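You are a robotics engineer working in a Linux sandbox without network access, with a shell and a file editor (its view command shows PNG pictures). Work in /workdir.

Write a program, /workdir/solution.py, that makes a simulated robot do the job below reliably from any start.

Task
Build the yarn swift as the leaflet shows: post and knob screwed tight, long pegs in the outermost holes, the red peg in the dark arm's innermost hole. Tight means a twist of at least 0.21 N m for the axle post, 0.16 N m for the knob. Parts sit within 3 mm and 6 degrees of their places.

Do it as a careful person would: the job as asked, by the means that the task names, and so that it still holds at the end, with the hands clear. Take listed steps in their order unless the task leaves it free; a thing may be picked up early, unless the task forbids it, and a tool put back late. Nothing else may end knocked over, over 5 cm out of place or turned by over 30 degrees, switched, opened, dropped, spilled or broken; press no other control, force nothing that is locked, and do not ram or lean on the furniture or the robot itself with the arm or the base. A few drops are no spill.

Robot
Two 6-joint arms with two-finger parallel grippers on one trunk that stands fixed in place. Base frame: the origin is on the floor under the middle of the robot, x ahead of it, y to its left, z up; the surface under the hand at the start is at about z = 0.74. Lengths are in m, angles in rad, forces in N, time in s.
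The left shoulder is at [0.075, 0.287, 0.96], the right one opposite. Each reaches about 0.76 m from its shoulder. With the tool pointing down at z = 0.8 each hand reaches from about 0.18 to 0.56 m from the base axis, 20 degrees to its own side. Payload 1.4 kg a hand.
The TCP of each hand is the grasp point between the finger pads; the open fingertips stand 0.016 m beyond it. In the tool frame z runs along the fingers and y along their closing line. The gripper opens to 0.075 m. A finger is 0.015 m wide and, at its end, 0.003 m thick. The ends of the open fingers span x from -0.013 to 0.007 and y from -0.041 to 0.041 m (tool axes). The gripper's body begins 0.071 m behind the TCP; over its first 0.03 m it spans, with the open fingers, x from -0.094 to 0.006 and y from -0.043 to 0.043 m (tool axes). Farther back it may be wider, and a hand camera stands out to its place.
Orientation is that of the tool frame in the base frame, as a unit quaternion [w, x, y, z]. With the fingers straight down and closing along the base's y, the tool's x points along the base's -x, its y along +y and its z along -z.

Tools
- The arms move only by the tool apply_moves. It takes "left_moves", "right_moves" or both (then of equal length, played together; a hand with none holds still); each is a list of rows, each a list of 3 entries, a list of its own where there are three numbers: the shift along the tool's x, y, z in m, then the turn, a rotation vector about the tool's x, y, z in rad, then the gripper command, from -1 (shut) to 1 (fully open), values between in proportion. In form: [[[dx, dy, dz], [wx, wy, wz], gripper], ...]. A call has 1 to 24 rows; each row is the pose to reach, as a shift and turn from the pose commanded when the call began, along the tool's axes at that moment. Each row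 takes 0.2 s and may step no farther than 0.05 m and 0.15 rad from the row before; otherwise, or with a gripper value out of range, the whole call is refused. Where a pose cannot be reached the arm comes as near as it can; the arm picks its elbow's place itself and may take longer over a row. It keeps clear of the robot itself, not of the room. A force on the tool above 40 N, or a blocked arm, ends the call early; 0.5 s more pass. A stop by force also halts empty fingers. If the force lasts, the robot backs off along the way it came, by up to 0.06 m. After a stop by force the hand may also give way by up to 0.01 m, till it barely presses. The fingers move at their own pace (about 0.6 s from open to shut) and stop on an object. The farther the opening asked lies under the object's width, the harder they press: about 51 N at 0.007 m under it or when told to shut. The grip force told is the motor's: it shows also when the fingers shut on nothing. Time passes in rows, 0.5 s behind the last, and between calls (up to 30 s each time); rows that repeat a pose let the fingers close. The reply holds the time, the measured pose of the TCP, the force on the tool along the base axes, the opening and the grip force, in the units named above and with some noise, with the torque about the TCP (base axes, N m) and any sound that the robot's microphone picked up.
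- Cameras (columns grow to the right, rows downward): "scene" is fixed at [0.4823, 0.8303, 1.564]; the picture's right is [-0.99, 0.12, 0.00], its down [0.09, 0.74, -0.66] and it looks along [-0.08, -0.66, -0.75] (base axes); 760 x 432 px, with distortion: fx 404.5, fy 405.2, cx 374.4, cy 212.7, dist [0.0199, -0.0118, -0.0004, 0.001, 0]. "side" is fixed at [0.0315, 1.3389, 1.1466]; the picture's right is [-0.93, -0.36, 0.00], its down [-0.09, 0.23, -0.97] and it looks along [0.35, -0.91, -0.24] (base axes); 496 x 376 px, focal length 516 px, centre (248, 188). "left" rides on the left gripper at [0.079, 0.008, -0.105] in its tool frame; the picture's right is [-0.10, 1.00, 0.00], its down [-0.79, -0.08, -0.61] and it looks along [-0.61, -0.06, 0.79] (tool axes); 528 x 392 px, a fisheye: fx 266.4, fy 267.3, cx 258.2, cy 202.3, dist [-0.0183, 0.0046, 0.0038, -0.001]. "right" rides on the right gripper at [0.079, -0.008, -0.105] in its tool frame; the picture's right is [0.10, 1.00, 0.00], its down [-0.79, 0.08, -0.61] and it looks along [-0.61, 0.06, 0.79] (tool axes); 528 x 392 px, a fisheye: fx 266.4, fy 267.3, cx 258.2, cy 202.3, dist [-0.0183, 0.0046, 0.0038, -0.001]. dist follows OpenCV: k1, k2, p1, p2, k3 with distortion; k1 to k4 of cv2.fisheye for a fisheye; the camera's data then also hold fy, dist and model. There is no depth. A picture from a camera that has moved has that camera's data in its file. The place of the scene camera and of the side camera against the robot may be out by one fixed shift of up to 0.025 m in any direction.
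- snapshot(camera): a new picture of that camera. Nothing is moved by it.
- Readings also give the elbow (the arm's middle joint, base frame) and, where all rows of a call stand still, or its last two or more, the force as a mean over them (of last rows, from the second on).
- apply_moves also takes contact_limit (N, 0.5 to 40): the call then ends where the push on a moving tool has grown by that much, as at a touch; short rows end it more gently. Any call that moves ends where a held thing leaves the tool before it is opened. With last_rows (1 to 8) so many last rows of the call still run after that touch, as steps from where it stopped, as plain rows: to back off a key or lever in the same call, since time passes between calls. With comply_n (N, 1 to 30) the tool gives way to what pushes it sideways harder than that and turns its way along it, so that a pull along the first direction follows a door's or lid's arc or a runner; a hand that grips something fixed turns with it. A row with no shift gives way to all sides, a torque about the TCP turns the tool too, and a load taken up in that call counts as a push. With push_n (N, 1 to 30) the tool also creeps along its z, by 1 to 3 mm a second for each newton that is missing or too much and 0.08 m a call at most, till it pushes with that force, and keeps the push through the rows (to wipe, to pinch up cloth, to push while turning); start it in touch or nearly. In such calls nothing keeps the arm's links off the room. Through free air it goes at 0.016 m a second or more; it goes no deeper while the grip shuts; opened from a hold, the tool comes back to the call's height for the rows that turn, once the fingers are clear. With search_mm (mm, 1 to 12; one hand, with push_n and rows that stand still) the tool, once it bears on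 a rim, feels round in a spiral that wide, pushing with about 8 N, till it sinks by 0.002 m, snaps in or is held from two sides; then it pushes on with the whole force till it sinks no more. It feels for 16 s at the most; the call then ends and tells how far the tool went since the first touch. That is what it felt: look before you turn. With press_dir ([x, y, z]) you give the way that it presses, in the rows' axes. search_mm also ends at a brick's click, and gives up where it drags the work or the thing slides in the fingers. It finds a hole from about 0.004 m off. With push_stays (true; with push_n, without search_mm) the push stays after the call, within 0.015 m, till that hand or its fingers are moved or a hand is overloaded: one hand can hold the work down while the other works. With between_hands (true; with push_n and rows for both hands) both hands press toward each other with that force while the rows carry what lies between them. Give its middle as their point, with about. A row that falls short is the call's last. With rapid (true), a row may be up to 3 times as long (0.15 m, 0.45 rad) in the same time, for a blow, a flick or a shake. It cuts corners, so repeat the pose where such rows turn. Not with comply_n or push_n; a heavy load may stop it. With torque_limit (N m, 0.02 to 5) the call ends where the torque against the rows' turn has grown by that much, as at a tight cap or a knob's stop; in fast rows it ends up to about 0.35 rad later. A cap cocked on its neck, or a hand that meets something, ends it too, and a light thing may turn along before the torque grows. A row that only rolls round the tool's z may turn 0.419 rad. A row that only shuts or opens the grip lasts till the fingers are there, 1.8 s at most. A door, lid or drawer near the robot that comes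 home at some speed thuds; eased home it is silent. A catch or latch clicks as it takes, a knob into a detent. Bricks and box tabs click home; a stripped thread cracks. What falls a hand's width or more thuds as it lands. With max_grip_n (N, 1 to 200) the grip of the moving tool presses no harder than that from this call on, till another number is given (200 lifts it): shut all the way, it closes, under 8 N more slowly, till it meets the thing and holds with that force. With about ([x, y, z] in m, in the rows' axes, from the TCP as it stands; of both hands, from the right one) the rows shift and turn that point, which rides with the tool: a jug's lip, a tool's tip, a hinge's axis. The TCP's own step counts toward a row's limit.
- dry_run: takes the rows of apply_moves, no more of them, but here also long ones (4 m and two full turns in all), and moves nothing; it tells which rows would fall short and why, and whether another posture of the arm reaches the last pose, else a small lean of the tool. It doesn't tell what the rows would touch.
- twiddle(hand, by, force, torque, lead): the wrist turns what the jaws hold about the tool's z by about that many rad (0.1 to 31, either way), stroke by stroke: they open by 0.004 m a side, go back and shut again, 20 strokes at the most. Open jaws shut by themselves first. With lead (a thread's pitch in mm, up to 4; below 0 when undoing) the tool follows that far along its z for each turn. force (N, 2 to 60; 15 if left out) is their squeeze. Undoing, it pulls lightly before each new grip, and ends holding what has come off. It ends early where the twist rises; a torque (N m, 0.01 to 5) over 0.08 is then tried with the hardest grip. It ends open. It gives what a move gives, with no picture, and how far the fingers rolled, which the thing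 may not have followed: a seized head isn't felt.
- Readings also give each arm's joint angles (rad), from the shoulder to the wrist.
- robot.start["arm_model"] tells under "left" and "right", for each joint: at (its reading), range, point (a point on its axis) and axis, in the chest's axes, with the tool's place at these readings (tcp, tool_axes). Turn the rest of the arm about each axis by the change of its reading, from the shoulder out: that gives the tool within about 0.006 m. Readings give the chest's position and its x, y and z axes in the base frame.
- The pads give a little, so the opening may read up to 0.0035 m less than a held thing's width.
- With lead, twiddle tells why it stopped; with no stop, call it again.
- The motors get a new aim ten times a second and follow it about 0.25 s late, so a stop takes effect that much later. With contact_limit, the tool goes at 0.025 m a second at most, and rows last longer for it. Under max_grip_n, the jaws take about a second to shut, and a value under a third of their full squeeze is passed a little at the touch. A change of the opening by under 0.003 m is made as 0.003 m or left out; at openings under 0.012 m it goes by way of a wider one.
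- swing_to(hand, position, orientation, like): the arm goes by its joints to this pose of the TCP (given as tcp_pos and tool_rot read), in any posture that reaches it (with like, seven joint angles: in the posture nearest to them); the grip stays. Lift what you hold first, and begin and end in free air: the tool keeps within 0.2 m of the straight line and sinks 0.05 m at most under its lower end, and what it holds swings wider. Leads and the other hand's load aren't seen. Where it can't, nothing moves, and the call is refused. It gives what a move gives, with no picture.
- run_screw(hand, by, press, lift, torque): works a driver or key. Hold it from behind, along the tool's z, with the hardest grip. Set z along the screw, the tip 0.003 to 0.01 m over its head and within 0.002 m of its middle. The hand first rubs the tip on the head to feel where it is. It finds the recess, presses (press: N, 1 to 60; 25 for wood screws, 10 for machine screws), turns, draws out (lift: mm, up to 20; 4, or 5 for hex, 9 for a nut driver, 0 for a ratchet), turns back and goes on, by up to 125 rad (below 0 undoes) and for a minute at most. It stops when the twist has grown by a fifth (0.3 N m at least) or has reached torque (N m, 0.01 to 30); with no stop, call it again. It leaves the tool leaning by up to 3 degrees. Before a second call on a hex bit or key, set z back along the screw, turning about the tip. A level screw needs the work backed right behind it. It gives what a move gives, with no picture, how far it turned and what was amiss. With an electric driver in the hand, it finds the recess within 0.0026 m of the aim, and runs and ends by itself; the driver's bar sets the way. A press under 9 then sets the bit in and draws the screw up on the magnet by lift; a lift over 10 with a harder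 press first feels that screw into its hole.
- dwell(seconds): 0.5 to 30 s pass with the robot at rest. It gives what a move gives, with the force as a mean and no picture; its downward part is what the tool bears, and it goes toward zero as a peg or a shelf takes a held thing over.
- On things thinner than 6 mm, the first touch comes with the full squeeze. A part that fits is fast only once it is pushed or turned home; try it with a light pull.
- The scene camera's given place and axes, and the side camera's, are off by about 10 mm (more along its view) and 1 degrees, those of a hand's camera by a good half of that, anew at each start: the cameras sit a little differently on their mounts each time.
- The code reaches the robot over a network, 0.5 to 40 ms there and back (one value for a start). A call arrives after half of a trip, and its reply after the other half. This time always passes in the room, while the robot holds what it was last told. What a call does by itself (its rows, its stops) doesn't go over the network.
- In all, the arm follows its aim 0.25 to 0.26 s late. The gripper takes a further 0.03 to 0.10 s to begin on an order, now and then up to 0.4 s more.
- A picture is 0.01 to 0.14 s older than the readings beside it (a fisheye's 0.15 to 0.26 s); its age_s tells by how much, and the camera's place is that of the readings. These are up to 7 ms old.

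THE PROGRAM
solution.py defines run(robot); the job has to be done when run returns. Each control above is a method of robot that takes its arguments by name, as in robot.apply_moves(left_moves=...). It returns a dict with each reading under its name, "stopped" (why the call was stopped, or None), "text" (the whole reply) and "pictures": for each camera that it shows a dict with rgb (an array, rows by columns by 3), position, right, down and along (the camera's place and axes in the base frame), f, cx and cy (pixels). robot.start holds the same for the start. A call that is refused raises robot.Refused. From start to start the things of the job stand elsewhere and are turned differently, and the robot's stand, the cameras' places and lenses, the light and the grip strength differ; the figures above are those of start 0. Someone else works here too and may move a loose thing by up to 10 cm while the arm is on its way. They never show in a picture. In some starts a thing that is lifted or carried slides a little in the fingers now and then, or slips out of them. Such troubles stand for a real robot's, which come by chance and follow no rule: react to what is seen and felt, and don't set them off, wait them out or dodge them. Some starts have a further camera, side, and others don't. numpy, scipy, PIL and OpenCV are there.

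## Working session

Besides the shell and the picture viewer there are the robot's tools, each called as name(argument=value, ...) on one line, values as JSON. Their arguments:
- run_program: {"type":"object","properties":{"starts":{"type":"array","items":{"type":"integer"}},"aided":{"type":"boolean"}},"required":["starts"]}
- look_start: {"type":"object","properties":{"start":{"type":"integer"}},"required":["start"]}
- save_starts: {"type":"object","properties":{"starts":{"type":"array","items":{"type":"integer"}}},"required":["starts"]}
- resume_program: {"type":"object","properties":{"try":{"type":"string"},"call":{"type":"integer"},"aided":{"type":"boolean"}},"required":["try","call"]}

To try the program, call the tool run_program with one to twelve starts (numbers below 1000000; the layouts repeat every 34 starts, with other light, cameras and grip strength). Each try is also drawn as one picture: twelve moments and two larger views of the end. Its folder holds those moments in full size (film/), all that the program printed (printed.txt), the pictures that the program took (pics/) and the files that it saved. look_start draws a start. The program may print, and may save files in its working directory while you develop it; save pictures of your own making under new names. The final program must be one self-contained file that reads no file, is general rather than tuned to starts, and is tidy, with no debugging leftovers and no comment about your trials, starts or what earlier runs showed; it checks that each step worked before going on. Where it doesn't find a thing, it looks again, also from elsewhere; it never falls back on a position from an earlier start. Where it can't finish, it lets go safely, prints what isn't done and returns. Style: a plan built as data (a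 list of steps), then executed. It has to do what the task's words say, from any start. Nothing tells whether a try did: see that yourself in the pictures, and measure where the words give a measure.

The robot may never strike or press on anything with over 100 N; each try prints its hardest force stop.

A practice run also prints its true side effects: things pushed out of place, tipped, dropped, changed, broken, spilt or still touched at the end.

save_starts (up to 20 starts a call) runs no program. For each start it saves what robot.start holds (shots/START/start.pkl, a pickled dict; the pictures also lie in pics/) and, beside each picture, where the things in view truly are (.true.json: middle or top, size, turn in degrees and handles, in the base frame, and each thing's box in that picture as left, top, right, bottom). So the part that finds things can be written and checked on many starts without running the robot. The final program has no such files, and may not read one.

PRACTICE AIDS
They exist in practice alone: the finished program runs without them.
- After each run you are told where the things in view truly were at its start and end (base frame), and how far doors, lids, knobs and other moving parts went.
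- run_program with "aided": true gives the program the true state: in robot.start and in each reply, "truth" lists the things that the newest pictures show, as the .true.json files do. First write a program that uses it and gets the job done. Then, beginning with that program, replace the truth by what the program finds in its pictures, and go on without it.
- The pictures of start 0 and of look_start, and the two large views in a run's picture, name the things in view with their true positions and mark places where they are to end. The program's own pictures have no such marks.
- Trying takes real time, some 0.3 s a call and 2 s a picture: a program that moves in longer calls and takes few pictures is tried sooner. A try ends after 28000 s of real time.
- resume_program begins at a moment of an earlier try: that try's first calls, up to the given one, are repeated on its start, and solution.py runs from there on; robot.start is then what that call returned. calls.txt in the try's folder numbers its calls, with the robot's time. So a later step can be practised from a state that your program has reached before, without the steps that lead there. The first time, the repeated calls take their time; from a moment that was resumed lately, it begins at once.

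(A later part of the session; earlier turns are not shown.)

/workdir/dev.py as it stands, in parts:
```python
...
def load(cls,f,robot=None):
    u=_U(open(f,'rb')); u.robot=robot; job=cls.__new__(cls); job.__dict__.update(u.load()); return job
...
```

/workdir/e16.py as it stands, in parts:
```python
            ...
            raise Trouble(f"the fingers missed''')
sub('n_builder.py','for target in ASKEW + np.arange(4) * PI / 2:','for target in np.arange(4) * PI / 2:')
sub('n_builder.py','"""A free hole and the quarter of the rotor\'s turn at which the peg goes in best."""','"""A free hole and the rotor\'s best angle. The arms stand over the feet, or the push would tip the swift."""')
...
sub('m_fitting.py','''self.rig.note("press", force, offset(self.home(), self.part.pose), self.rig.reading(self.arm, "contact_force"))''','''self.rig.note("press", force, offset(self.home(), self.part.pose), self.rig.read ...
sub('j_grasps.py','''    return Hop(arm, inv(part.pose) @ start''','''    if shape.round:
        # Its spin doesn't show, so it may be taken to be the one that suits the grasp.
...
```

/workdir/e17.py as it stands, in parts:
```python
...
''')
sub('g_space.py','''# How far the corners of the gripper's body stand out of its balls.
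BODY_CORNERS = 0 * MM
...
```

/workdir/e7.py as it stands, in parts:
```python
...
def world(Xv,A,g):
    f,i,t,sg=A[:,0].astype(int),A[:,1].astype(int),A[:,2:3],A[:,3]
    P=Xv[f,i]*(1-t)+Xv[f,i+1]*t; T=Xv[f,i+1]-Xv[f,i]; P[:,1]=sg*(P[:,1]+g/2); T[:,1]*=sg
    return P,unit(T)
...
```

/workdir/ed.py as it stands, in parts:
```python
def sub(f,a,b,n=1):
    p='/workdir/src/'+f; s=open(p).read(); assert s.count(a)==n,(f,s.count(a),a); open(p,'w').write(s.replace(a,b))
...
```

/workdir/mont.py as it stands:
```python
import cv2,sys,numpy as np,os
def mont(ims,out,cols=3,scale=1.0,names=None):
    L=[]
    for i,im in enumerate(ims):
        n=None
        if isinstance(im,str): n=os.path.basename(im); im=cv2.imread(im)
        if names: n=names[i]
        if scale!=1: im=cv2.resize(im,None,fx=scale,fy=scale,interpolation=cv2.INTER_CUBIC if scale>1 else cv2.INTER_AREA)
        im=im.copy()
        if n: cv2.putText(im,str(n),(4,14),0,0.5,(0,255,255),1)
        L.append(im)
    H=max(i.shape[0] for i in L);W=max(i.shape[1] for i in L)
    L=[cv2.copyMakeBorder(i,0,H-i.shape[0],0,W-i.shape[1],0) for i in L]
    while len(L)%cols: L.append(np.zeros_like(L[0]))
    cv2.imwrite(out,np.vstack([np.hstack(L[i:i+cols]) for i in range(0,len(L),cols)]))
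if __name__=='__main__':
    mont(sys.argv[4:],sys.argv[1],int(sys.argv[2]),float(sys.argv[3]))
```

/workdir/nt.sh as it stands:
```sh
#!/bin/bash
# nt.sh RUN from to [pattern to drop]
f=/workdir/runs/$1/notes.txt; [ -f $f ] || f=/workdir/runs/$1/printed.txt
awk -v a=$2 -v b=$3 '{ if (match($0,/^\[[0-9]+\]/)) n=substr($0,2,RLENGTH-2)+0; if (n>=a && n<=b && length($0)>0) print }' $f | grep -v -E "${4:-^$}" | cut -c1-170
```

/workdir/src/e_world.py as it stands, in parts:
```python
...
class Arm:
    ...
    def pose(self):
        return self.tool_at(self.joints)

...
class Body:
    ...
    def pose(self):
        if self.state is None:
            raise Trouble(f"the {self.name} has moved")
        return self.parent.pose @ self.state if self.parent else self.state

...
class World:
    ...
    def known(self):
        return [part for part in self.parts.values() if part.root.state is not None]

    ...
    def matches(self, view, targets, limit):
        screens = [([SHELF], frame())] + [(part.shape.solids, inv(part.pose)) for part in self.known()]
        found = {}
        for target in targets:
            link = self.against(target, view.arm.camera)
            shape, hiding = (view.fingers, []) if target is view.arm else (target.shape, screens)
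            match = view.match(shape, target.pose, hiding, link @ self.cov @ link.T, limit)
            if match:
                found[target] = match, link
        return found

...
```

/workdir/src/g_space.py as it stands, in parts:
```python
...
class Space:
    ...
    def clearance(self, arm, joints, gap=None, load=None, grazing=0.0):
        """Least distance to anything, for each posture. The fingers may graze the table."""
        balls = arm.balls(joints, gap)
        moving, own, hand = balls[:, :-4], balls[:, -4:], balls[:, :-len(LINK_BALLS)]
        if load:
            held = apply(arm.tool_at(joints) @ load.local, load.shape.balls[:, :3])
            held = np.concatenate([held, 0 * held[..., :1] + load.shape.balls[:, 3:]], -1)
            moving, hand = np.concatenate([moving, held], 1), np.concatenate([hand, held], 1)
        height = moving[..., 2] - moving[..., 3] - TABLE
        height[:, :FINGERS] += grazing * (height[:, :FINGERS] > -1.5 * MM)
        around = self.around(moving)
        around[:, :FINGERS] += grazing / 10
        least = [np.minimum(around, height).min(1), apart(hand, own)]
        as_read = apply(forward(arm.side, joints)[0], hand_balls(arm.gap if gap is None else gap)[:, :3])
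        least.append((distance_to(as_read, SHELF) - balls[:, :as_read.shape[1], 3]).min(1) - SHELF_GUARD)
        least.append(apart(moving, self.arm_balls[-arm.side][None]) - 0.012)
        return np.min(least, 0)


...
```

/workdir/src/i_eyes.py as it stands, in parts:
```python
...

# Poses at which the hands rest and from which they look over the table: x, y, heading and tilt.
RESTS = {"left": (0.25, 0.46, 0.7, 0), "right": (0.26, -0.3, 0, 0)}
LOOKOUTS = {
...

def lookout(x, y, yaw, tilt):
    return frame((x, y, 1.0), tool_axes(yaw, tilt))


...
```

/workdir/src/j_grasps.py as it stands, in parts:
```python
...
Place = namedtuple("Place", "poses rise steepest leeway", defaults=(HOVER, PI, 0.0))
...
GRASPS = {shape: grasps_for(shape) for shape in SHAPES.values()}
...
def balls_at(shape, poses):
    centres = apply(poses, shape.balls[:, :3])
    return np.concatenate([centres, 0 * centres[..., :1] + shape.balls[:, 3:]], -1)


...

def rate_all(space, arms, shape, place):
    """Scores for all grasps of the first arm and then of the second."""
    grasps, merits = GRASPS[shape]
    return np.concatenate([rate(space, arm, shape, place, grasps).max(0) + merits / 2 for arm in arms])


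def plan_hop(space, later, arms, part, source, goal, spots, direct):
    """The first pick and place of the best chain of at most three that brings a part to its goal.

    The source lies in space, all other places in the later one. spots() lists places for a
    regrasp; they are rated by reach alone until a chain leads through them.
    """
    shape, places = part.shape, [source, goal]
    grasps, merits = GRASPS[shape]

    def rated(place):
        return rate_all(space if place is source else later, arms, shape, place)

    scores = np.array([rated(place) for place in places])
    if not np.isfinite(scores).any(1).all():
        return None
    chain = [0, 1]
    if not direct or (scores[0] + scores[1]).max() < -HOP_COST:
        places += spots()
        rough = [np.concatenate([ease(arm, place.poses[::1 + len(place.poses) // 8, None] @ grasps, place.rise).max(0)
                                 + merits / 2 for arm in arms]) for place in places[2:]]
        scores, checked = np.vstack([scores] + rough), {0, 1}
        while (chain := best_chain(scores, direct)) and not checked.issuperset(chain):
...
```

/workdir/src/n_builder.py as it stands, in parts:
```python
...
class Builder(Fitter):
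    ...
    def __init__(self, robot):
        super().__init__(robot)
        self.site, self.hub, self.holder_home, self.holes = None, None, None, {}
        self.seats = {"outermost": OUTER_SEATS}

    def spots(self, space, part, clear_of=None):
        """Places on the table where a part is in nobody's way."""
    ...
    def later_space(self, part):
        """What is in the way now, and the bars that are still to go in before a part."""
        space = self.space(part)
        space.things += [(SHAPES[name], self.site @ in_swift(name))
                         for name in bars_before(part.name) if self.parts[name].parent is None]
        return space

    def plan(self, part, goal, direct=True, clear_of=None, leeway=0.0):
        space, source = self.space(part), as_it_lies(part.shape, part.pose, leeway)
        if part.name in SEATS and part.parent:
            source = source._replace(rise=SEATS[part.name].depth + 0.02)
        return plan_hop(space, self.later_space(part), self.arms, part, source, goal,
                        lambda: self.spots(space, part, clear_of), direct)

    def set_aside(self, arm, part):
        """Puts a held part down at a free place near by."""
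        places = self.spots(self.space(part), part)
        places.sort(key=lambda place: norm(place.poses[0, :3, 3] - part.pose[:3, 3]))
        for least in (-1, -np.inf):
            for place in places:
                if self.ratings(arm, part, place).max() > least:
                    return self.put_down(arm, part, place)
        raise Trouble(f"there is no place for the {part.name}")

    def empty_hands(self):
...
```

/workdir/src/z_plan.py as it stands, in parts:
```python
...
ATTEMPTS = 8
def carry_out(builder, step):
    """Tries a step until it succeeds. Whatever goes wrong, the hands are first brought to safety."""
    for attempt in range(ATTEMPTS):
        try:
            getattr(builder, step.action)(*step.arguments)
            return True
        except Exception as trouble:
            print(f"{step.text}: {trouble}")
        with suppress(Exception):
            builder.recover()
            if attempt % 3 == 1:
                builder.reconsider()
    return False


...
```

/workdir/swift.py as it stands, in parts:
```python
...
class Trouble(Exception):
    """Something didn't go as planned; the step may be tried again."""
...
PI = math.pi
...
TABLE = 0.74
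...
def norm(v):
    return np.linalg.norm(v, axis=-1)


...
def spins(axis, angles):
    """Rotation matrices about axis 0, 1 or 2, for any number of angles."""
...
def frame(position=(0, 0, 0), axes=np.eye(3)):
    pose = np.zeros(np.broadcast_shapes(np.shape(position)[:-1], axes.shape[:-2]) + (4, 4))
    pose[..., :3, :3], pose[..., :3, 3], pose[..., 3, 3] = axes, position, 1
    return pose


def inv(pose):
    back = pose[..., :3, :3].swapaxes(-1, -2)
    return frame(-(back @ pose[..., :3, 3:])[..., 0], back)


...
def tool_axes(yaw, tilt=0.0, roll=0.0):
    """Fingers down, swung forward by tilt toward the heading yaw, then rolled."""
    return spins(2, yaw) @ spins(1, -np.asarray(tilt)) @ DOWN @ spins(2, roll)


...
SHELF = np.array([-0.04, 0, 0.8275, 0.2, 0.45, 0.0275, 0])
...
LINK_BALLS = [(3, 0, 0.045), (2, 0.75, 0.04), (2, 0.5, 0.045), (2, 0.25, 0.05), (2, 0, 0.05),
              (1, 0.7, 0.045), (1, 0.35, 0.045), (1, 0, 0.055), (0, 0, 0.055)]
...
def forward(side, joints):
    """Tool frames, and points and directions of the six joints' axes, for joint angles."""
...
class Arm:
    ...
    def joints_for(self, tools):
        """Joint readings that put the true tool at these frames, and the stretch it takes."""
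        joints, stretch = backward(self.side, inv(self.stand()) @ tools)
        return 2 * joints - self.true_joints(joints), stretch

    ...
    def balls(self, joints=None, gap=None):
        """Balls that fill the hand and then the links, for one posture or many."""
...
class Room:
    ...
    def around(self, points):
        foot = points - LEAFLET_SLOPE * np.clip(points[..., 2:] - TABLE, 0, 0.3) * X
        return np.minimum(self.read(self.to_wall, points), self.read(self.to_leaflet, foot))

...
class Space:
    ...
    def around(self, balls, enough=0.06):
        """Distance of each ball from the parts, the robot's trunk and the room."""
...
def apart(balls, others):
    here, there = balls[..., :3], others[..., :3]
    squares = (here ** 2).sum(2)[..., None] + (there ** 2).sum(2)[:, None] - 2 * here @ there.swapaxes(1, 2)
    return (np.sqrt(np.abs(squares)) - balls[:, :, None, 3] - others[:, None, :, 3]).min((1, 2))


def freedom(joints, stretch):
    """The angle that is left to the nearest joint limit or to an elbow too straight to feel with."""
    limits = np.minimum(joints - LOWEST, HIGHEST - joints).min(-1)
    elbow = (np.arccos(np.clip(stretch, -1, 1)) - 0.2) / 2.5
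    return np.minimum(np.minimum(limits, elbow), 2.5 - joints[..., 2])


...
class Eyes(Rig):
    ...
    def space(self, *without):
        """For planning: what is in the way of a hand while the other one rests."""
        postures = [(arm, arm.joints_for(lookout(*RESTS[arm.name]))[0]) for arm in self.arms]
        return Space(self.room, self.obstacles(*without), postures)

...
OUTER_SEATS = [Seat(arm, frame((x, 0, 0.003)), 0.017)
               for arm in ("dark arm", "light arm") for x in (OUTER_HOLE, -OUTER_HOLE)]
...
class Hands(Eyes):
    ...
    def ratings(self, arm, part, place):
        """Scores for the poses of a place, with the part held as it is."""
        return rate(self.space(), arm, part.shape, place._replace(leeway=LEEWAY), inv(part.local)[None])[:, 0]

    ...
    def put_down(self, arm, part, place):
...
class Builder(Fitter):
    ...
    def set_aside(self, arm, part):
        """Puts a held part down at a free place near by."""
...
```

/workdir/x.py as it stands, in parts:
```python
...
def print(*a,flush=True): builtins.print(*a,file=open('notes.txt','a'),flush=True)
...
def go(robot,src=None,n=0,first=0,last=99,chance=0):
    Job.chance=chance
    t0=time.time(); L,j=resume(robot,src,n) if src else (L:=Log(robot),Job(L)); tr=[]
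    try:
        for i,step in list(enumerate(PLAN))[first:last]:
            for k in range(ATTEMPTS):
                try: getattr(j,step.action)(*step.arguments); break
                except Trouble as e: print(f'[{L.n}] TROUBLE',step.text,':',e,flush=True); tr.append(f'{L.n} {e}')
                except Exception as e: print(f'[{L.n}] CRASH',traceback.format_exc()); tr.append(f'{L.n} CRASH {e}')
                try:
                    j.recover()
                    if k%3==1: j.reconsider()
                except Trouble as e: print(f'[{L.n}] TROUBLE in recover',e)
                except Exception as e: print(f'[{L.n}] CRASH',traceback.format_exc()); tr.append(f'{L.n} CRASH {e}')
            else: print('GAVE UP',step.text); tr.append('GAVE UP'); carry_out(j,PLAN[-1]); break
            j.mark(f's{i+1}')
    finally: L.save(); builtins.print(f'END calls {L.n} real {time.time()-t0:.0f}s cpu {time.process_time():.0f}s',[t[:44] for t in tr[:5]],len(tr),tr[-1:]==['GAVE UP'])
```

```bash
cd /workdir; cp -r src bak/src_035; cat ed.py; cat t25.py; cat dev.py | head -70; ./nt.sh 035_start100 1 2000 'held|lower|press|seat' | tail -30 | cut -c1-220
```

```text
def sub(f,a,b,n=1):
    p='/workdir/src/'+f; s=open(p).read(); assert s.count(a)==n,(f,s.count(a),a); open(p,'w').write(s.replace(a,b))
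def between(f,a,b,new):
    """replaces from the start of a up to (not including) b"""
    p='/workdir/src/'+f; s=open(p).read(); assert s.count(a)==1,(f,s.count(a),a); i=s.index(a); j=s.index(b,i+1) if b else len(s); open(p,'w').write(s[:i]+new+s[j:])
from dev import *
class J(Builder):
    def note(s,*w): print(*w)
j=load(J,'tmp.pkl'); p=j.parts[sys.argv[1]]
g,m=GRASPS[p.shape]; pl=as_it_lies(p.shape,p.pose); sp=j.space(p)
for arm in j.arms:
    tools=pl.poses[:,None]@g
    e=ease(arm,tools,pl.rise); print(arm.name,np.isfinite(e).sum())
    for a,b in zip(*np.nonzero(np.isfinite(e))):
        print(a,b,g[b][:3,3],round(lean(g[b])/DEG),round(e[a,b],2),[round(float(sp.clearance(arm,arm.joints_for(shifted(tools[a,b],h*Z)[None])[0],opening_for(p.shape),grazing=.015)[0])*1000,1) for h in (0,.02,.04)])
print(j.access(p)); print(j.plan_pull(p,p,.09)); print(j.plan_pull(j.parts['holder'],p,.026))
import sys; sys.path.insert(0,'/workdir')
import swift as S
from swift import *
import json,glob,pickle,time
from mont import mont
np.set_printoptions(precision=3,suppress=True,linewidth=220)
def things(s):
    th={}
    for f in glob.glob(f'/workdir/shots/{s%34}/pics/*.true.json'):
        for t in json.load(open(f))['things']: th[(t['name'],tuple(t['centre']))]=t
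    return list(th.values())
NAMES={'swift base':'base','cross foot':'foot','dark arm':'dark arm','light arm':'light arm','peg holder':'holder','knob':'knob','axle post':'post','short peg':'red peg'}
def truthposes(th):
    out={}; k={'glide washer':0,'long peg':0}
    for t in sorted(th,key=lambda t:t['centre'][0]):
        n=t['name']; c=t['centre']; y=np.radians(t['yaw'])
        if n in k: k[n]+=1; name=n.replace('glide ','')+f' {k[n]}'
        elif n in NAMES: name=NAMES[n]
        else: continue
        if n=='axle post' and t['tilt']>45: T=frame(c,rot(Z*y)@LYING)@frame((0,0,-.047))
        else: T=frame((c[0],c[1],t['foot_top_z'][0]),rot(Z*(y+(PI/2 if n=='peg holder' else 0))))
        out[name]=T
    return out
def shots(run):
    L=pickle.load(open(run+'/log.pkl','rb')); out=[]; last=None
    for l in L:
        if 'left_tcp_pos' in l[2]: last=l[2]
        if l[0]=='snapshot': out.append((l[1]['camera'],last,l[2]['pic']))
    return out
def q6(r,h): return np.delete(r[h+'_joint angles'],2)
def draw(w,v,k=2,targets=None,mask=True):
    im=np.clip(v.image*(0.6+0.4*v.clear[...,None] if mask else 1),0,255).astype(np.uint8)
    im=cv2.resize(im[...,::-1],None,fx=k,fy=k,interpolation=cv2.INTER_CUBIC)
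    for t,(m,_) in w.matches(v,targets or w.known(),2.0).items():
        for p,ok in zip(m.pixels,(m.strength>0)&(np.abs(m.shifts)<1.2)): cv2.circle(im,tuple(np.round(((p+.5)*k-.5)*16).astype(int).tolist()),10,(0,255,0) if ok else (0,0,255),-1,cv2.LINE_AA,4)
    return im
class Log:
    """robot proxy that records calls"""
    def __init__(s,robot):
        s.r=robot; s.Refused=robot.Refused; s.start=robot.start; s.log=[('start',{},{k:v for k,v in robot.start.items() if k!='pictures'})]; s.n=0
        s.log[0][2]['pictures']={k:s.pack(v) for k,v in robot.start.get('pictures',{}).items() if k in SIDES}
    def pack(s,p): return dict(p,rgb=cv2.imencode('.png',p['rgb'])[1])
    def __getattr__(s,name):
        f=getattr(s.r,name)
        def g(**k):
            s.n+=1
            try: r=f(**k)
            except s.Refused as e: s.log.append((name,k,{'refused':str(e)})); raise
            e=dict(r); e['pictures']={c:s.pack(p) for c,p in (r.get('pictures') or {}).items()}; s.log.append((name,k,e)); return r
        return g
    def save(s): pickle.dump(s.log,open('log.pkl','wb'))
def unpack(e):
    e=dict(e); e['pictures']={c:dict(p,rgb=cv2.imdecode(p['rgb'],1)) for c,p in e.get('pictures',{}).items()}; return e
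class Replay:
    class Refused(Exception): pass
    def __init__(s,run): s.log=pickle.load(open(run+'/log.pkl','rb')); s.start=unpack(s.log[0][2]); s.n=0
    def __getattr__(s,name):
        def g(**k):
            s.n+=1; n,kk,e=s.log[s.n]; assert n==name,(s.n,n,name)
            if 'refused' in e: raise s.Refused(e['refused'])
            return unpack(e)
        return g
def mmdeg(t): return np.round(t*([1000]*3+[57.3]*3),1)

class _P(pickle.Pickler):
    def persistent_id(s,o):
        if isinstance(o,Shape): return next(k for k,v in SHAPES.items() if v is o)
        if isinstance(o,(Log,Replay)): return 'robot'
class _U(pickle.Unpickler):
    def persistent_load(s,k): return s.robot if k=='robot' else SHAPES[k]
[841] STOP None ['left hand out of reach, approached as far as the arm can: row 3 (row 3: the arm would meet the other arm; short by 0.007 m and 0.017 rad)', "left joints
[843] STOP None ['left hand out of reach, approached as far as the arm can: row 1 (row 1: the arm would meet the other arm; short by 0.006 m and 0.0 rad)', "left joints a
[844] holes [np.float64(-1.4), np.float64(-1.4), np.float64(-1.3), np.float64(-1.2)]
[844] hop red peg left [-0.003 -0.     0.04 ] 2.094 [0.406 0.258 0.82 ]
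[845] STOP None ['left hand out of reach, approached as far as the arm can: row 2 (row 2: the arm would meet the other arm; short by 0.013 m and 0.035 rad)', "left joints
[847] STOP None ['left hand out of reach, approached as far as the arm can: row 1 (row 1: the arm would meet the other arm; short by 0.006 m and 0.0 rad)', "left joints a
[848] holes [np.float64(-1.4), np.float64(-1.4), np.float64(-1.3), np.float64(-1.2)]
[848] hop red peg left [-0.003 -0.     0.04 ] 2.094 [0.406 0.258 0.82 ]
[849] STOP None ['left hand out of reach, approached as far as the arm can: row 1 (row 1: the arm would meet the other arm; short by 0.005 m and 0.017 rad)', "left joints
[851] STOP None ['left hand out of reach, approached as far as the arm can: row 1 (row 1: the arm would meet the other arm; short by 0.006 m and 0.0 rad)', "left joints a
[852] holes [np.float64(-1.4), np.float64(-1.4), np.float64(-1.3), np.float64(-1.2)]
[852] hop red peg left [-0.003 -0.     0.04 ] 2.094 [0.406 0.258 0.82 ]
[853] STOP None ['left hand out of reach, approached as far as the arm can: row 1 (row 1: the arm would meet the other arm; short by 0.004 m and 0.017 rad)', "left joints
[855] STOP None ['left hand out of reach, approached as far as the arm can: row 1 (row 1: the arm would meet the other arm; short by 0.006 m and 0.0 rad)', "left joints a
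[856] holes [np.float64(-1.4), np.float64(-1.4), np.float64(-1.3), np.float64(-1.2)]
[856] hop red peg left [-0.003 -0.     0.04 ] 2.094 [0.406 0.258 0.82 ]
[857] STOP None ['left hand out of reach, approached as far as the arm can: row 1 (row 1: the arm would meet the other arm; short by 0.005 m and 0.017 rad)', "left joints
[859] STOP None ['left hand out of reach, approached as far as the arm can: row 1 (row 1: the arm would meet the other arm; short by 0.006 m and 0.0 rad)', "left joints a
[860] holes [np.float64(-1.4), np.float64(-1.4), np.float64(-1.3), np.float64(-1.2)]
[860] hop red peg left [-0.003 -0.     0.04 ] 2.094 [0.406 0.258 0.82 ]
[861] STOP None ['left hand out of reach, approached as far as the arm can: row 1 (row 1: the arm would meet the other arm; short by 0.005 m and 0.017 rad)', "left joints
[863] STOP None ['left hand out of reach, approached as far as the arm can: row 1 (row 1: the arm would meet the other arm; short by 0.006 m and 0.0 rad)', "left joints a
[864] holes [np.float64(-1.4), np.float64(-1.4), np.float64(-1.3), np.float64(-1.2)]
[864] hop red peg left [-0.003 -0.     0.04 ] 2.094 [0.406 0.258 0.82 ]
[865] STOP None ['left hand out of reach, approached as far as the arm can: row 1 (row 1: the arm would meet the other arm; short by 0.004 m and 0.017 rad)', "left joints
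[867] STOP None ['left hand out of reach, approached as far as the arm can: row 1 (row 1: the arm would meet the other arm; short by 0.006 m and 0.0 rad)', "left joints a
[868] holes [np.float64(-1.4), np.float64(-1.4), np.float64(-1.3), np.float64(-1.2)]
[868] hop red peg left [-0.003 -0.     0.04 ] 2.094 [0.406 0.258 0.82 ]
[869] STOP None ['left hand out of reach, approached as far as the arm can: row 1 (row 1: the arm would meet the other arm; short by 0.005 m and 0.017 rad)', "left joints
[871] STOP None ['left hand out of reach, approached as far as the arm can: row 1 (row 1: the arm would meet the other arm; short by 0.006 m and 0.0 rad)', "left joints a
```

```bash
cd /workdir; cat src/a_geom.py | sed -n 1,147p
```

```text
"""Builds the yarn swift with two arms, guided by the cameras on the hands.

One Kalman filter holds the poses of all parts and the calibration of both arms; every
picture corrects it by the edges of the parts. A sampling planner chooses hands, grasps,
places to regrasp and paths. The job itself is the list of steps at the end of the file.
"""
import math
from collections import namedtuple
from contextlib import contextmanager, suppress
from itertools import islice
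from operator import itemgetter

import cv2
import numpy as np
from scipy import linalg, ndimage
from scipy.spatial.transform import Rotation


class Trouble(Exception):
    """Something didn't go as planned; the step may be tried again."""


# ---------------------------------------------------------------- geometry

X, Y, Z = np.eye(3)
DOWN = np.diag([-1.0, 1.0, -1.0])
PI = math.pi
DEG = PI / 180
MM = 0.001
TABLE = 0.74
by_score = itemgetter(0)


def unit(v):
    v = np.asarray(v, float)
    return v / (np.linalg.norm(v, axis=-1, keepdims=True) + 1e-12)


def norm(v):
    return np.linalg.norm(v, axis=-1)


def wrap(angle, period=2 * PI):
    return (angle + period / 2) % period - period / 2


def rot(vector):
    return cv2.Rodrigues(np.asarray(vector, float))[0]


def rotvec(matrix):
    return Rotation.from_matrix(matrix[..., :3, :3]).as_rotvec()


def spins(axis, angles):
    """Rotation matrices about axis 0, 1 or 2, for any number of angles."""
    a, b = (axis + 1) % 3, (axis + 2) % 3
    matrix = np.zeros(np.shape(angles) + (3, 3))
    matrix[..., axis, axis] = 1
    matrix[..., a, a] = matrix[..., b, b] = np.cos(angles)
    matrix[..., b, a] = np.sin(angles)
    matrix[..., a, b] = -np.sin(angles)
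    return matrix


def frame(position=(0, 0, 0), axes=np.eye(3)):
    pose = np.zeros(np.broadcast_shapes(np.shape(position)[:-1], axes.shape[:-2]) + (4, 4))
    pose[..., :3, :3], pose[..., :3, 3], pose[..., 3, 3] = axes, position, 1
    return pose


def inv(pose):
    back = pose[..., :3, :3].swapaxes(-1, -2)
    return frame(-(back @ pose[..., :3, 3:])[..., 0], back)


def apply(pose, points):
    points = np.asarray(points, float)
    if points.ndim == 1:
        return pose[..., :3, :3] @ points + pose[..., :3, 3]
    return points @ pose[..., :3, :3].swapaxes(-1, -2) + pose[..., None, :3, 3]


def heading(pose):
    return math.atan2(pose[1, 0], pose[0, 0])


def lean(pose):
    """Angle between a frame's z axis and the vertical."""
    return math.acos(np.clip(pose[2, 2], -1, 1))


def nudge(pose, twist):
    """Shift a frame and turn it about its own origin, both along the outer axes."""
    return frame(pose[:3, 3] + twist[:3], rot(twist[3:]) @ pose[:3, :3])


def offset(pose, other):
    """The twist that nudges pose onto other."""
    return np.r_[other[:3, 3] - pose[:3, 3], rotvec(other[:3, :3] @ pose[:3, :3].T)]


def shifted(pose, shift):
    return frame(pose[..., :3, 3] + shift, pose[..., :3, :3])


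def turned(pose, point, vector):
    """Turn a frame about a point."""
    turn = rot(vector)
    return frame(point + turn @ (pose[:3, 3] - point), turn @ pose[:3, :3])


def carry(source, target):
    """Matrix that restates a twist about one point as a twist about another."""
    x, y, z = np.asarray(target) - source
    matrix = np.eye(6)
    matrix[:3, 3:] = [[0, z, -y], [-z, 0, x], [y, -x, 0]]
    return matrix


def both(pose):
    """Matrix that takes a twist from a frame's own axes to the outer ones."""
    return np.kron(np.eye(2), pose[:3, :3])


def tool_axes(yaw, tilt=0.0, roll=0.0):
    """Fingers down, swung forward by tilt toward the heading yaw, then rolled."""
    return spins(2, yaw) @ spins(1, -np.asarray(tilt)) @ DOWN @ spins(2, roll)


def strung(start, end, spacing):
    count = max(2, 1 + math.ceil(norm(np.subtract(end, start)) / spacing))
    return np.linspace(start, end, count)


def outward(step, count):
    """Multiples of a step on both sides of zero, the smallest first."""
    return step * np.array(sorted(range(-count, count + 1), key=abs))


def distance_to(points, solid):
    """Signed distance to an upright box with rounded corners: centre, half sizes, radius."""
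    beyond = np.abs(points - solid[:3]) - solid[3:6]
    x, y = beyond[..., 0] + solid[6], beyond[..., 1] + solid[6]
    side = np.hypot(np.maximum(x, 0), np.maximum(y, 0)) + np.minimum(np.maximum(x, y), 0) - solid[6]
    top = beyond[..., 2]
    return np.hypot(np.maximum(side, 0), np.maximum(top, 0)) + np.minimum(np.maximum(side, top), 0)
```

```bash
cd /workdir; cat fake.py; ls runs | wc -l; ls runs/035_start100/*.pkl | head -30; du -sh runs; df -h /workdir | tail -1
```

```text
"""kinematic dry run of the whole plan on a layout's truth"""
from t7 import *
import traceback
def real(run):
    j=load(Builder,f'runs/{run}/s1.pkl'); return j.world,j.room
def shaken(n):
    """layout n%100; n//100 seeds the errors of the stands"""
    w,room=fake(n%100)
    if n>=100:
        r=np.random.default_rng(n); d=np.r_[r.normal(0,.009,2),0]; e=np.r_[r.normal(0,.007,2),r.normal(0,.002),0,0,0]
        for p in w.parts.values():
            if p.parent is None: p.state=shifted(p.state,d)
        room.table=np.roll(room.table,np.round(d[:2]/CELL).astype(int),(0,1)); room.map_edges(w.known())
        for a in w.arms.values():
            st=a.state.copy(); st[0]+=e*a.side+r.normal(0,1,6)*spread(0,.3); st[1]+=r.normal(0,1,6)*spread(5,2.5); a.state=st; w.move_arm(a,a.joints_for(lookout(*RESTS[a.name]))[0])
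    return w,room
def arg(a): return int(a) if a.isdigit() else a
class Fake(Builder):
    def __init__(s,start,verbose=False):
        s.world,s.room=shaken(start) if isinstance(start,int) else real(start); s.arms,s.parts=list(s.world.arms.values()),s.world.parts
        s.aims,s.openings,s.shut={},dict.fromkeys(s.arms,FULL_GAP),set(); s.site,s.holes,s.sought,s.holder_home=None,{},[],None; s.seats={'outermost':OUTER_SEATS}; s.v=verbose; s.log=[]; s.reply={}; s.worst=1
        for a in s.arms: s.resync(a)
    def survey(s): pass
    def find_inner_hole(s): s.seats['innermost']=INNER_SEATS[:1]
    def drag(s,u): p=u.part; s.pd=dragged(p,None if u.pinched else apply(p.pose@u.touch,FINGERTIP),u.shift)[-1]; s.swing(u); super().drag(u)
    def swing(s,u):
        p=u.part
        if u.pinched and lean(p.pose)>PI/4:
            t=p.pose@u.touch; y=t[:3,1]; a=p.pose[:3,2]; k=wrap(math.atan2(y[1],y[0])-math.atan2(a[1],a[0])-PI/2,PI); s.pd=shifted(turned(p.pose,apply(t,.005*Z),k*Z),u.shift)
    def find_missing(s,views):
        for p in s.parts.values():
            if p.state is None: p.state=s.pd
    def note(s,*w):
        if w[0] in('hop','aside','sweep','holes','drag'): s.log.append(w)
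        if s.v and w[0] not in('lower','press','seat','down','dragged'): print(*w)
    def reading(s,a,n): return np.zeros(3)
    def look(s,a): return None
    def verdict(s,v,p): return True
    def confirm(s,p,seat):
        t=heading(inv(seat.local)@p.local); p.state=seat.local@frame(axes=spins(2,0 if p.shape.round else t-wrap(t,PI)))
    def grips(s,a,p): return True
    def stroke(s,a,p,seat,span,w): s.log.append(('span',round(float(span),1))); return True
    def send(s,a,aims,**o):
        j,st=backward(a.side,aims); steps=inv(np.r_[[s.aims[a]],aims[:-1]])@aims
        assert norm(steps[:,:3,3]).max()<.05 and norm(rotvec(steps)).max()<.15,'step'
        if freedom(j,st).min()<-.02: s.log.append(('LIMIT',freedom(j,st).min().round(2),traceback.extract_stack()[-3].name,traceback.extract_stack()[-4].name))
        s.world.move_arm(a,j[-1]); s.aims[a]=aims[-1]; p=s.world.held_by(a); a.gap=(p.shape.width if p else .03) if a in s.shut else s.openings[a]; return True
def press(s,force): s.rig.slide(s.arm,s.tool(0))
Fitting.bearing=lambda s:10
Fitting.press=press
def one(st,verbose=False):
    t=time.time(); j=Fake(st,verbose); ok='ok'
    for step in PLAN:
        try: getattr(j,step.action)(*step.arguments)
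        except Trouble as e:
            ok=f'FAIL {step.text}: {e}'
            if verbose: traceback.print_exc()
            break
    c=lambda k:sum(w[0]==k for w in j.log)
    print(st,f'{time.time()-t:.0f}s site',j.site[:2,3].round(2),round(heading(j.site)/DEG),'hops',c('hop'),'aside',c('aside'),'drag',c('drag'),'sweeps',c('sweep'),'span',[w[1] for w in j.log if w[0]=='span'],'holes',[float(w[1][-1]) for w in j.log if w[0]=='holes'],[w for w in j.log if w[0]=='LIMIT'][:2],ok,flush=True)
    return j
if __name__=='__main__':
    if len(sys.argv)==2: one(arg(sys.argv[1]),True)
    else:
        from multiprocessing import Pool
        def f(s): one(s)
        Pool(2).map(f,[arg(a) for a in sys.argv[1:]] or range(34),1)
106
runs/035_start100/log.pkl
runs/035_start100/s1.pkl
runs/035_start100/s10.pkl
runs/035_start100/s11.pkl
runs/035_start100/s12.pkl
runs/035_start100/s13.pkl
runs/035_start100/s14.pkl
runs/035_start100/s15.pkl
runs/035_start100/s16.pkl
runs/035_start100/s2.pkl
runs/035_start100/s3.pkl
runs/035_start100/s4.pkl
runs/035_start100/s5.pkl
runs/035_start100/s6.pkl
runs/035_start100/s7.pkl
runs/035_start100/s8.pkl
runs/035_start100/s9.pkl
9.2G	runs
/dev/vda        252G   12G   71G  14% /
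```

```bash
cd /workdir; export OMP_NUM_THREADS=1; cat > t29.py <<'E'
from dev import *
import glob
js=[load(Builder,f) for f in sorted(glob.glob('runs/03[2-5]_start*/s1.pkl'))]
print(len(js))
def L(x,y,yaw,tilt,z): return frame((x,y,z),tool_axes(yaw,tilt))
j0=load(Builder,'runs/035_start100/s16.pkl'); left,right=j0.arms
lg=pickle.load(open('runs/035_start100/log.pkl','rb'))
ql=np.delete(lg[850][2]['left_joint angles'],2); print(ql,forward(1,ql)[0][:3,3])
for c in [(0.26,-0.3,0,0,1.0),(0.33,-0.33,0,0.7,1.09),(0.3,-0.3,0,0.6,1.08),(0.3,-0.33,-0.2,0.6,1.08),(0.33,-0.32,-0.1,0.8,1.12),(0.33,-0.32,-0.1,1.0,1.16),(0.3,-0.32,-0.1,0.5,1.06)]:
    fr=[];cl=[]
    for j in js:
        a=j.arms[1]; q,st=a.joints_for(L(*c)); fr.append(freedom(q,st)); cl.append(j.space().around(a.balls(q)[:-4],0.2).min())
    q,_=right.joints_for(L(*c))
    print(c,q.round(2),'freedom',np.min(fr).round(2),'clear',np.min(cl).round(3),'apart',apart(left.balls(ql)[None],right.balls(q)[None]).round(3))
E
python3 t29.py
```

```text
44
[ 1.11   0.993  1.143  0.035  0.955 -0.405] [ 0.271 -0.308  0.866]
(0.26, -0.3, 0, 0, 1.0) [ 0.01 -0.05  1.8   1.47  1.62 -0.02] freedom 0.01 clear 0.062 apart [0.012]
(0.33, -0.33, 0, 0.7, 1.09) [-0.13 -0.34  1.78  1.09  1.53 -0.13] freedom 0.39 clear 0.032 apart [0.096]
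(0.3, -0.3, 0, 0.6, 1.08) [ 0.01 -0.38  1.8   1.2   1.62 -0.02] freedom 0.28 clear 0.062 apart [0.063]
(0.3, -0.33, -0.2, 0.6, 1.08) [-0.09 -0.37  1.79  1.2   1.68  0.07] freedom 0.28 clear 0.027 apart [0.089]
(0.33, -0.32, -0.1, 0.8, 1.12) [-0.05 -0.39  1.73  1.08  1.65  0.01] freedom 0.41 clear 0.042 apart [0.107]
(0.33, -0.32, -0.1, 1.0, 1.16) [-0.04 -0.5   1.75  0.97  1.66  0.  ] freedom 0.49 clear 0.042 apart [0.127]
(0.3, -0.32, -0.1, 0.5, 1.06) [-0.07 -0.31  1.8   1.23  1.63 -0.  ] freedom 0.25 clear 0.037 apart [0.07]
```

```bash
cd /workdir; export OMP_NUM_THREADS=1; cat > t29b.py <<'E'
from dev import *
import glob
js=[load(Builder,f) for f in sorted(glob.glob('runs/03[2-5]_start*/s1.pkl'))]
def L(x,y,yaw,tilt,z): return frame((x,y,z),tool_axes(yaw,tilt))
for k,c in [(0,(0.25,0.46,0.7,0,1.0)),(0,(0.25,0.46,0.7,0.7,1.09)),(0,(0.27,0.47,0.7,0.7,1.09)),(1,(0.31,-0.3,0,0.7,1.09))]:
    fr=[];cl=[]
    for j in js:
        a=j.arms[k]; q,st=a.joints_for(L(*c)); fr.append(freedom(q,st)); cl.append(j.space().around(a.balls(q)[:-4],0.2).min())
    print(c,q.round(2),'freedom',np.min(fr).round(2),'clear',np.min(cl).round(3))
E
python3 t29b.py; grep -n "RESTS" src/*.py *.py | grep -v "^swift\|^solution" | cut -c1-170
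```

```text
(0.25, 0.46, 0.7, 0, 1.0) [-0.72  0.04  1.7   1.38  1.63 -0.06] freedom 0.08 clear 0.147
(0.25, 0.46, 0.7, 0.7, 1.09) [-0.73 -0.51  1.86  1.07  1.61 -0.07] freedom 0.41 clear 0.069
(0.27, 0.47, 0.7, 0.7, 1.09) [-0.7  -0.43  1.83  1.03  1.63 -0.04] freedom 0.45 clear 0.083
(0.31, -0.3, 0, 0.7, 1.09) [ 0.02 -0.41  1.82  1.11  1.57  0.02] freedom 0.37 clear 0.062
src/i_eyes.py:6:RESTS = {"left": (0.25, 0.46, 0.7, 0), "right": (0.26, -0.3, 0, 0)}
src/i_eyes.py:29:        pose = lookout(*RESTS[arm.name])
src/i_eyes.py:35:        postures = [(arm, arm.joints_for(lookout(*RESTS[arm.name]))[0]) for arm in self.arms]
fake.py:15:            st=a.state.copy(); st[0]+=e*a.side+r.normal(0,1,6)*spread(0,.3); st[1]+=r.normal(0,1,6)*spread(5,2.5); a.state=st; w.move_arm(a,a.joints_for(lookou
t7.py:12:    for a in w.arms.values(): w.move_arm(a,backward(a.side,lookout(*RESTS[a.name]))[0])
```

```bash
cd /workdir; cat > e1.py <<'E'
from ed import *
sub('e_world.py','''        screens = [([SHELF], frame())] + [(part.shape.solids, inv(part.pose)) for part in self.known()]
''','''        screens = [([SHELF + [0, 0, 0, 0.015, 0.015, 0, 0]], frame())]
        screens += [(part.shape.solids, inv(part.pose)) for part in self.known()]
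''')
sub('i_eyes.py','''x, y, heading and tilt.
RESTS = {"left": (0.25, 0.46, 0.7, 0), "right": (0.26, -0.3, 0, 0)}''','''x, y, heading, tilt, z.
RESTS = {"left": (0.25, 0.46, 0.7, 0), "right": (0.33, -0.3, 0, 0.7, 1.09)}''')
sub('i_eyes.py','''def lookout(x, y, yaw, tilt):
    return frame((x, y, 1.0), tool_axes(yaw, tilt))''','''def lookout(x, y, yaw, tilt, z=1.0):
    return frame((x, y, z), tool_axes(yaw, tilt))''')
sub('g_space.py','''self.arm_balls[-arm.side][None]) - 0.012)''','''self.arm_balls[-arm.side][None]) - 0.025)''')
# whim
sub('j_grasps.py','''def plan_hop(space, later, arms, part, source, goal, spots, direct):''','''def plan_hop(space, later, arms, part, source, goal, spots, direct, whims):''')
sub('j_grasps.py','''    regrasp; they are rated by reach alone until a chain leads through them.
''','''    regrasp; they are rated by reach alone until a chain leads through them. whims are added
    to the scores of the first grasp.
''')
sub('j_grasps.py','''    scores = np.array([rated(place) for place in places])
''','''    scores = np.array([rated(source) + whims, rated(goal)])
''')
sub('n_builder.py','''        return plan_hop(space, self.later_space(part), self.arms, part, source, goal,
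                        lambda: self.spots(space, part, clear_of), direct)
''','''        # After setbacks, other hands and grasps get their chance.
        random, size = self.world.random, 0.4 * max(0, self.setbacks - 1)
        whims = random.normal(0, size, (2, 1)) + random.normal(0, size, (2, len(GRASPS[part.shape][0])))
        return plan_hop(space, self.later_space(part), self.arms, part, source, goal,
                        lambda: self.spots(space, part, clear_of), direct, whims.ravel())
''')
sub('n_builder.py','''        self.seats = {"outermost": OUTER_SEATS}
''','''        self.seats, self.setbacks = {"outermost": OUTER_SEATS}, 0
''')
sub('z_plan.py','''    for attempt in range(ATTEMPTS):
        try:''','''    for builder.setbacks in range(ATTEMPTS):
        try:''')
sub('z_plan.py','''if attempt % 3 == 1:''','''if builder.setbacks % 3 == 1:''')
# last resort
sub('n_builder.py','''        places = self.spots(self.space(part), part)
        places.sort(key=lambda place: norm(place.poses[0, :3, 3] - part.pose[:3, 3]))
        for least in (-1, -np.inf):
            for place in places:
                if self.ratings(arm, part, place).max() > least:
                    return self.put_down(arm, part, place)
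        raise Trouble(f"there is no place for the {part.name}")
''','''        space = self.space(part)
        places = self.spots(space, part)
        places.sort(key=lambda place: norm(place.poses[0, :3, 3] - part.pose[:3, 3]))
        leaning = (as_it_is_held(space, arm, part, place.poses[0, :2, 3]) for place in places)
        for least, choice in ((-1, places), (-np.inf, places), (-np.inf, filter(None, leaning))):
            for place in choice:
                if self.ratings(arm, part, place).max() > least:
                    return self.put_down(arm, part, place)
        raise Trouble(f"there is no place for the {part.name}")
''')
sub('j_grasps.py','''def rate_all(space''','''def as_it_is_held(space, arm, part, spot):
    """The place over a spot where a part, leaning as it does now, is as low as the hand can bring it."""
    balls = np.r_[balls_at(part.shape, part.pose), arm.balls()[:-len(LINK_BALLS)]]
    height = TABLE + 0.005 + part.pose[2, 3] - (balls[:, 2] - balls[:, 3]).min()
    poses = frame((*spot, height), spins(2, np.arange(12) * PI / 6) @ part.pose[:3, :3])
    poses = poses[space.around(balls_at(part.shape, poses)).min(1) > 0.02]
    return Place(poses) if len(poses) else None


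def rate_all(space''')
E
python3 e1.py; sed -i 's/for k in range(ATTEMPTS):/for k in range(ATTEMPTS):\n                j.setbacks=k/' x.py; sed -i "s/s.seats={'outermost':OUTER_SEATS};/s.seats={'outermost':OUTER_SEATS}; s.setbacks=0;/" fake.py; python3 build.py; sed -n 38,50p x.py; ./nt.sh 035_start105 1 2000 'held|lower|press|seat' | tail -22 | cut -c1-200; cat t24.py
```

```text
def go(robot,src=None,n=0,first=0,last=99,chance=0):
    Job.chance=chance
    t0=time.time(); L,j=resume(robot,src,n) if src else (L:=Log(robot),Job(L)); tr=[]
    try:
        for i,step in list(enumerate(PLAN))[first:last]:
            for k in range(ATTEMPTS):
                j.setbacks=k
                try: getattr(j,step.action)(*step.arguments); break
                except Trouble as e: print(f'[{L.n}] TROUBLE',step.text,':',e,flush=True); tr.append(f'{L.n} {e}')
                except Exception as e: print(f'[{L.n}] CRASH',traceback.format_exc()); tr.append(f'{L.n} CRASH {e}')
                try:
                    j.recover()
                    if k%3==1: j.reconsider()
MARK s14 call 748
[748] holes [np.float64(-1.5), np.float64(-1.4), np.float64(-1.1), np.float64(-0.4)]
[748] rotor 93.041
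[748] sweep 93.041 left dark arm [ 0.113 -0.     0.019] 1.503
[762] rotor 0.369
[762] hop long peg 4 right [ 0.002 -0.     0.087] 2.618 [ 0.445 -0.033  0.819]
[773] TESTDROP long peg 4 [ 0.518 -0.22   0.821] 3.177
[782] holes [np.float64(-7.7), np.float64(-6.5), np.float64(-6.4), np.float64(-6.1)]
[782] hop long peg 4 right [-0.01  -0.     0.079] 1.047 [ 0.373 -0.175  0.748]
[784] ASTRAY long peg 4 [[ 0.2 68.9]] [0. 1.] [ 0.554 -0.226  0.748]
[784]    -> [ 0.536 -0.217  0.748]
[788] holes [np.float64(-7.7), np.float64(-6.5), np.float64(-6.4), np.float64(-6.1)]
[788] hop long peg 4 right [-0.01  -0.     0.079] 1.047 [ 0.373 -0.175  0.748]
[797] ASTRAY long peg 4 [[ 0.02 56.  ]] [0. 1.] [ 0.532 -0.216  0.778]
[797]    -> [ 0.536 -0.215  0.799]
[800] holes [np.float64(-7.7), np.float64(-6.5), np.float64(-6.4), np.float64(-6.1)]
[803] holes [np.float64(-7.7), np.float64(-6.5), np.float64(-6.4), np.float64(-6.1)]
[806] TROUBLE in recover there is no place for the long peg 4
[806] holes [np.float64(-7.7), np.float64(-6.5), np.float64(-6.4), np.float64(-6.1)]
[809] holes [np.float64(-7.7), np.float64(-6.5), np.float64(-6.4), np.float64(-6.1)]
[812] holes [np.float64(-7.7), np.float64(-6.5), np.float64(-6.4), np.float64(-6.1)]
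[815] TROUBLE in recover there is no place for the long peg 4
"""t24 RUN pkl call0 step stopcall: replays a run from a mark, leaves j in a pickle at stopcall"""
from dev import *
import x
run,pk,n0,step,stop=sys.argv[1:6]; n0=int(n0); step=int(step); stop=int(stop)
class Stop(Exception): pass
class J(Builder):
    def note(s,*w): print(f'[{s.robot.n}]',*[mmdeg(x) if isinstance(x,np.ndarray) and x.shape==(6,) else round(float(x),3) if isinstance(x,float) else x for x in w])
    def take(s,r):
        super().take(r)
    def call(s,c,**k):
        if s.robot.n>=stop: raise Stop
        return super().call(c,**k)
R=Replay('runs/'+run); j=load(J,f'runs/{run}/{pk}.pkl',R); R.n=n0
try:
    for st in PLAN[step:]:
        if not carry_out(j,st): break
except Stop: pass
save(j,'tmp.pkl')
for p in j.parts.values(): print(p.name,p.parent and p.parent.name,None if p.root.state is None else (p.pose[:3,3],round(heading(p.pose)/DEG),round(lean(p.pose)/DEG),p.pose[:3,2]))
```

```bash
cd /workdir; export OMP_NUM_THREADS=1; cat build.py; cp swift.py swift_new.py; cat bak/src_035/[a-z]_*.py > swift.py; python3 t24.py 035_start105 s14 748 14 803 | tail -16 | cut -c1-200; cp swift_new.py swift.py; cp tmp.pkl runs/035_start105/c803.pkl; cat > t30.py <<'E'
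from dev import *
class J(Builder):
    def put_down(s,arm,part,place): print('put',place.poses[0],len(place.poses),s.ratings(arm,part,place))
j=load(J,'tmp.pkl'); p=j.parts['long peg 4']; print(p.local, p.in_doubt)
t=time.time(); j.set_aside(p.parent,p); print(time.time()-t)
E
python3 t30.py
```

```text
import glob,sys
src=''.join(open(f).read() for f in sorted(glob.glob('/workdir/src/[a-z]_*.py')))
open('/workdir/swift.py','w').write(src)
if 'final' in sys.argv: open('/workdir/solution.py','w').write(src)
[803] hop long peg 4 right [ 0.01 -0.    0.09] 2.094 [ 0.445 -0.033  0.819]
press long peg 4 into an outermost hole: 
holder None (array([ 0.418, -0.249,  0.74 ]), 12, 0, array([0.   , 0.002, 1.   ]))
light arm dark arm (array([0.395, 0.151, 0.818]), -75, 1, array([ 0.013, -0.004,  1.   ]))
dark arm post (array([0.395, 0.15 , 0.817]), -165, 1, array([0.013, 0.002, 1.   ]))
base None (array([0.395, 0.15 , 0.74 ]), -74, 0, array([-0.005, -0.004,  1.   ]))
foot base (array([0.395, 0.151, 0.74 ]), -164, 0, array([ 0.003, -0.002,  1.   ]))
washer 1 post (array([0.395, 0.151, 0.809]), -74, 0, array([ 0.001, -0.   ,  1.   ]))
washer 2 post (array([0.395, 0.151, 0.837]), -74, 0, array([ 0.001, -0.003,  1.   ]))
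knob post (array([0.395, 0.151, 0.846]), -74, 0, array([ 0.002, -0.   ,  1.   ]))
post base (array([0.395, 0.151, 0.764]), -74, 0, array([0.001, 0.   , 1.   ]))
red peg holder (array([ 0.31 , -0.273,  0.745]), 12, 0, array([0.001, 0.004, 1.   ]))
long peg 1 dark arm (array([0.212, 0.1  , 0.823]), -165, 1, array([ 0.015, -0.003,  1.   ]))
long peg 2 light arm (array([0.345, 0.334, 0.822]), -75, 1, array([ 0.011, -0.003,  1.   ]))
long peg 3 dark arm (array([0.579, 0.201, 0.818]), -165, 1, array([0.015, 0.002, 1.   ]))
long peg 4 None (array([ 0.663, -0.199,  0.748]), 8, 90, array([-0.989, -0.145,  0.   ]))
[[ 0.    -0.145 -0.989  0.663]
 [ 0.     0.989 -0.145 -0.199]
 [ 1.     0.     0.     0.748]
 [ 0.     0.     0.     1.   ]] FalseTraceback (most recent call last):
  File "/workdir/t30.py", line 5, in <module>
    t=time.time(); j.set_aside(p.parent,p); print(time.time()-t)
                   ~~~~~~~~~~~^^^^^^^^^^^^
  File "/workdir/swift.py", line 2524, in set_aside
    if self.ratings(arm, part, place).max() > least:
       ~~~~~~~~~~~~^^^^^^^^^^^^^^^^^^
  File "/workdir/swift.py", line 2080, in ratings
    return rate(self.space(), arm, part.shape, place._replace(leeway=LEEWAY), inv(part.local)[None])[:, 0]
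           ~~~~^^^^^^^^^^^^^^^^^^^^^^^^^^^^^^^^^^^^^^^^^^^^^^^^^^^^^^^^^^^^^^^^^^^^^^^^^^^^^^^^^^^^^
  File "/workdir/swift.py", line 1785, in rate
    scores = np.where(-grasps[:, 2, 2] >= math.cos(place.steepest), ease(arm, tools, place.rise, leeway), -np.inf)
                                                                    ~~~~^^^^^^^^^^^^^^^^^^^^^^^^^^^^^^^^
  File "/workdir/swift.py", line 1778, in ease
    spare = np.minimum(*(freedom(*arm.joints_for(shifted(tools, height * Z))) for height in (0, rise)))
  File "/workdir/swift.py", line 1778, in <genexpr>
    spare = np.minimum(*(freedom(*arm.joints_for(shifted(tools, height * Z))) for height in (0, rise)))
                                  ^^^^^^^^^^^^^^
AttributeError: 'NoneType' object has no attribute 'joints_for'
```

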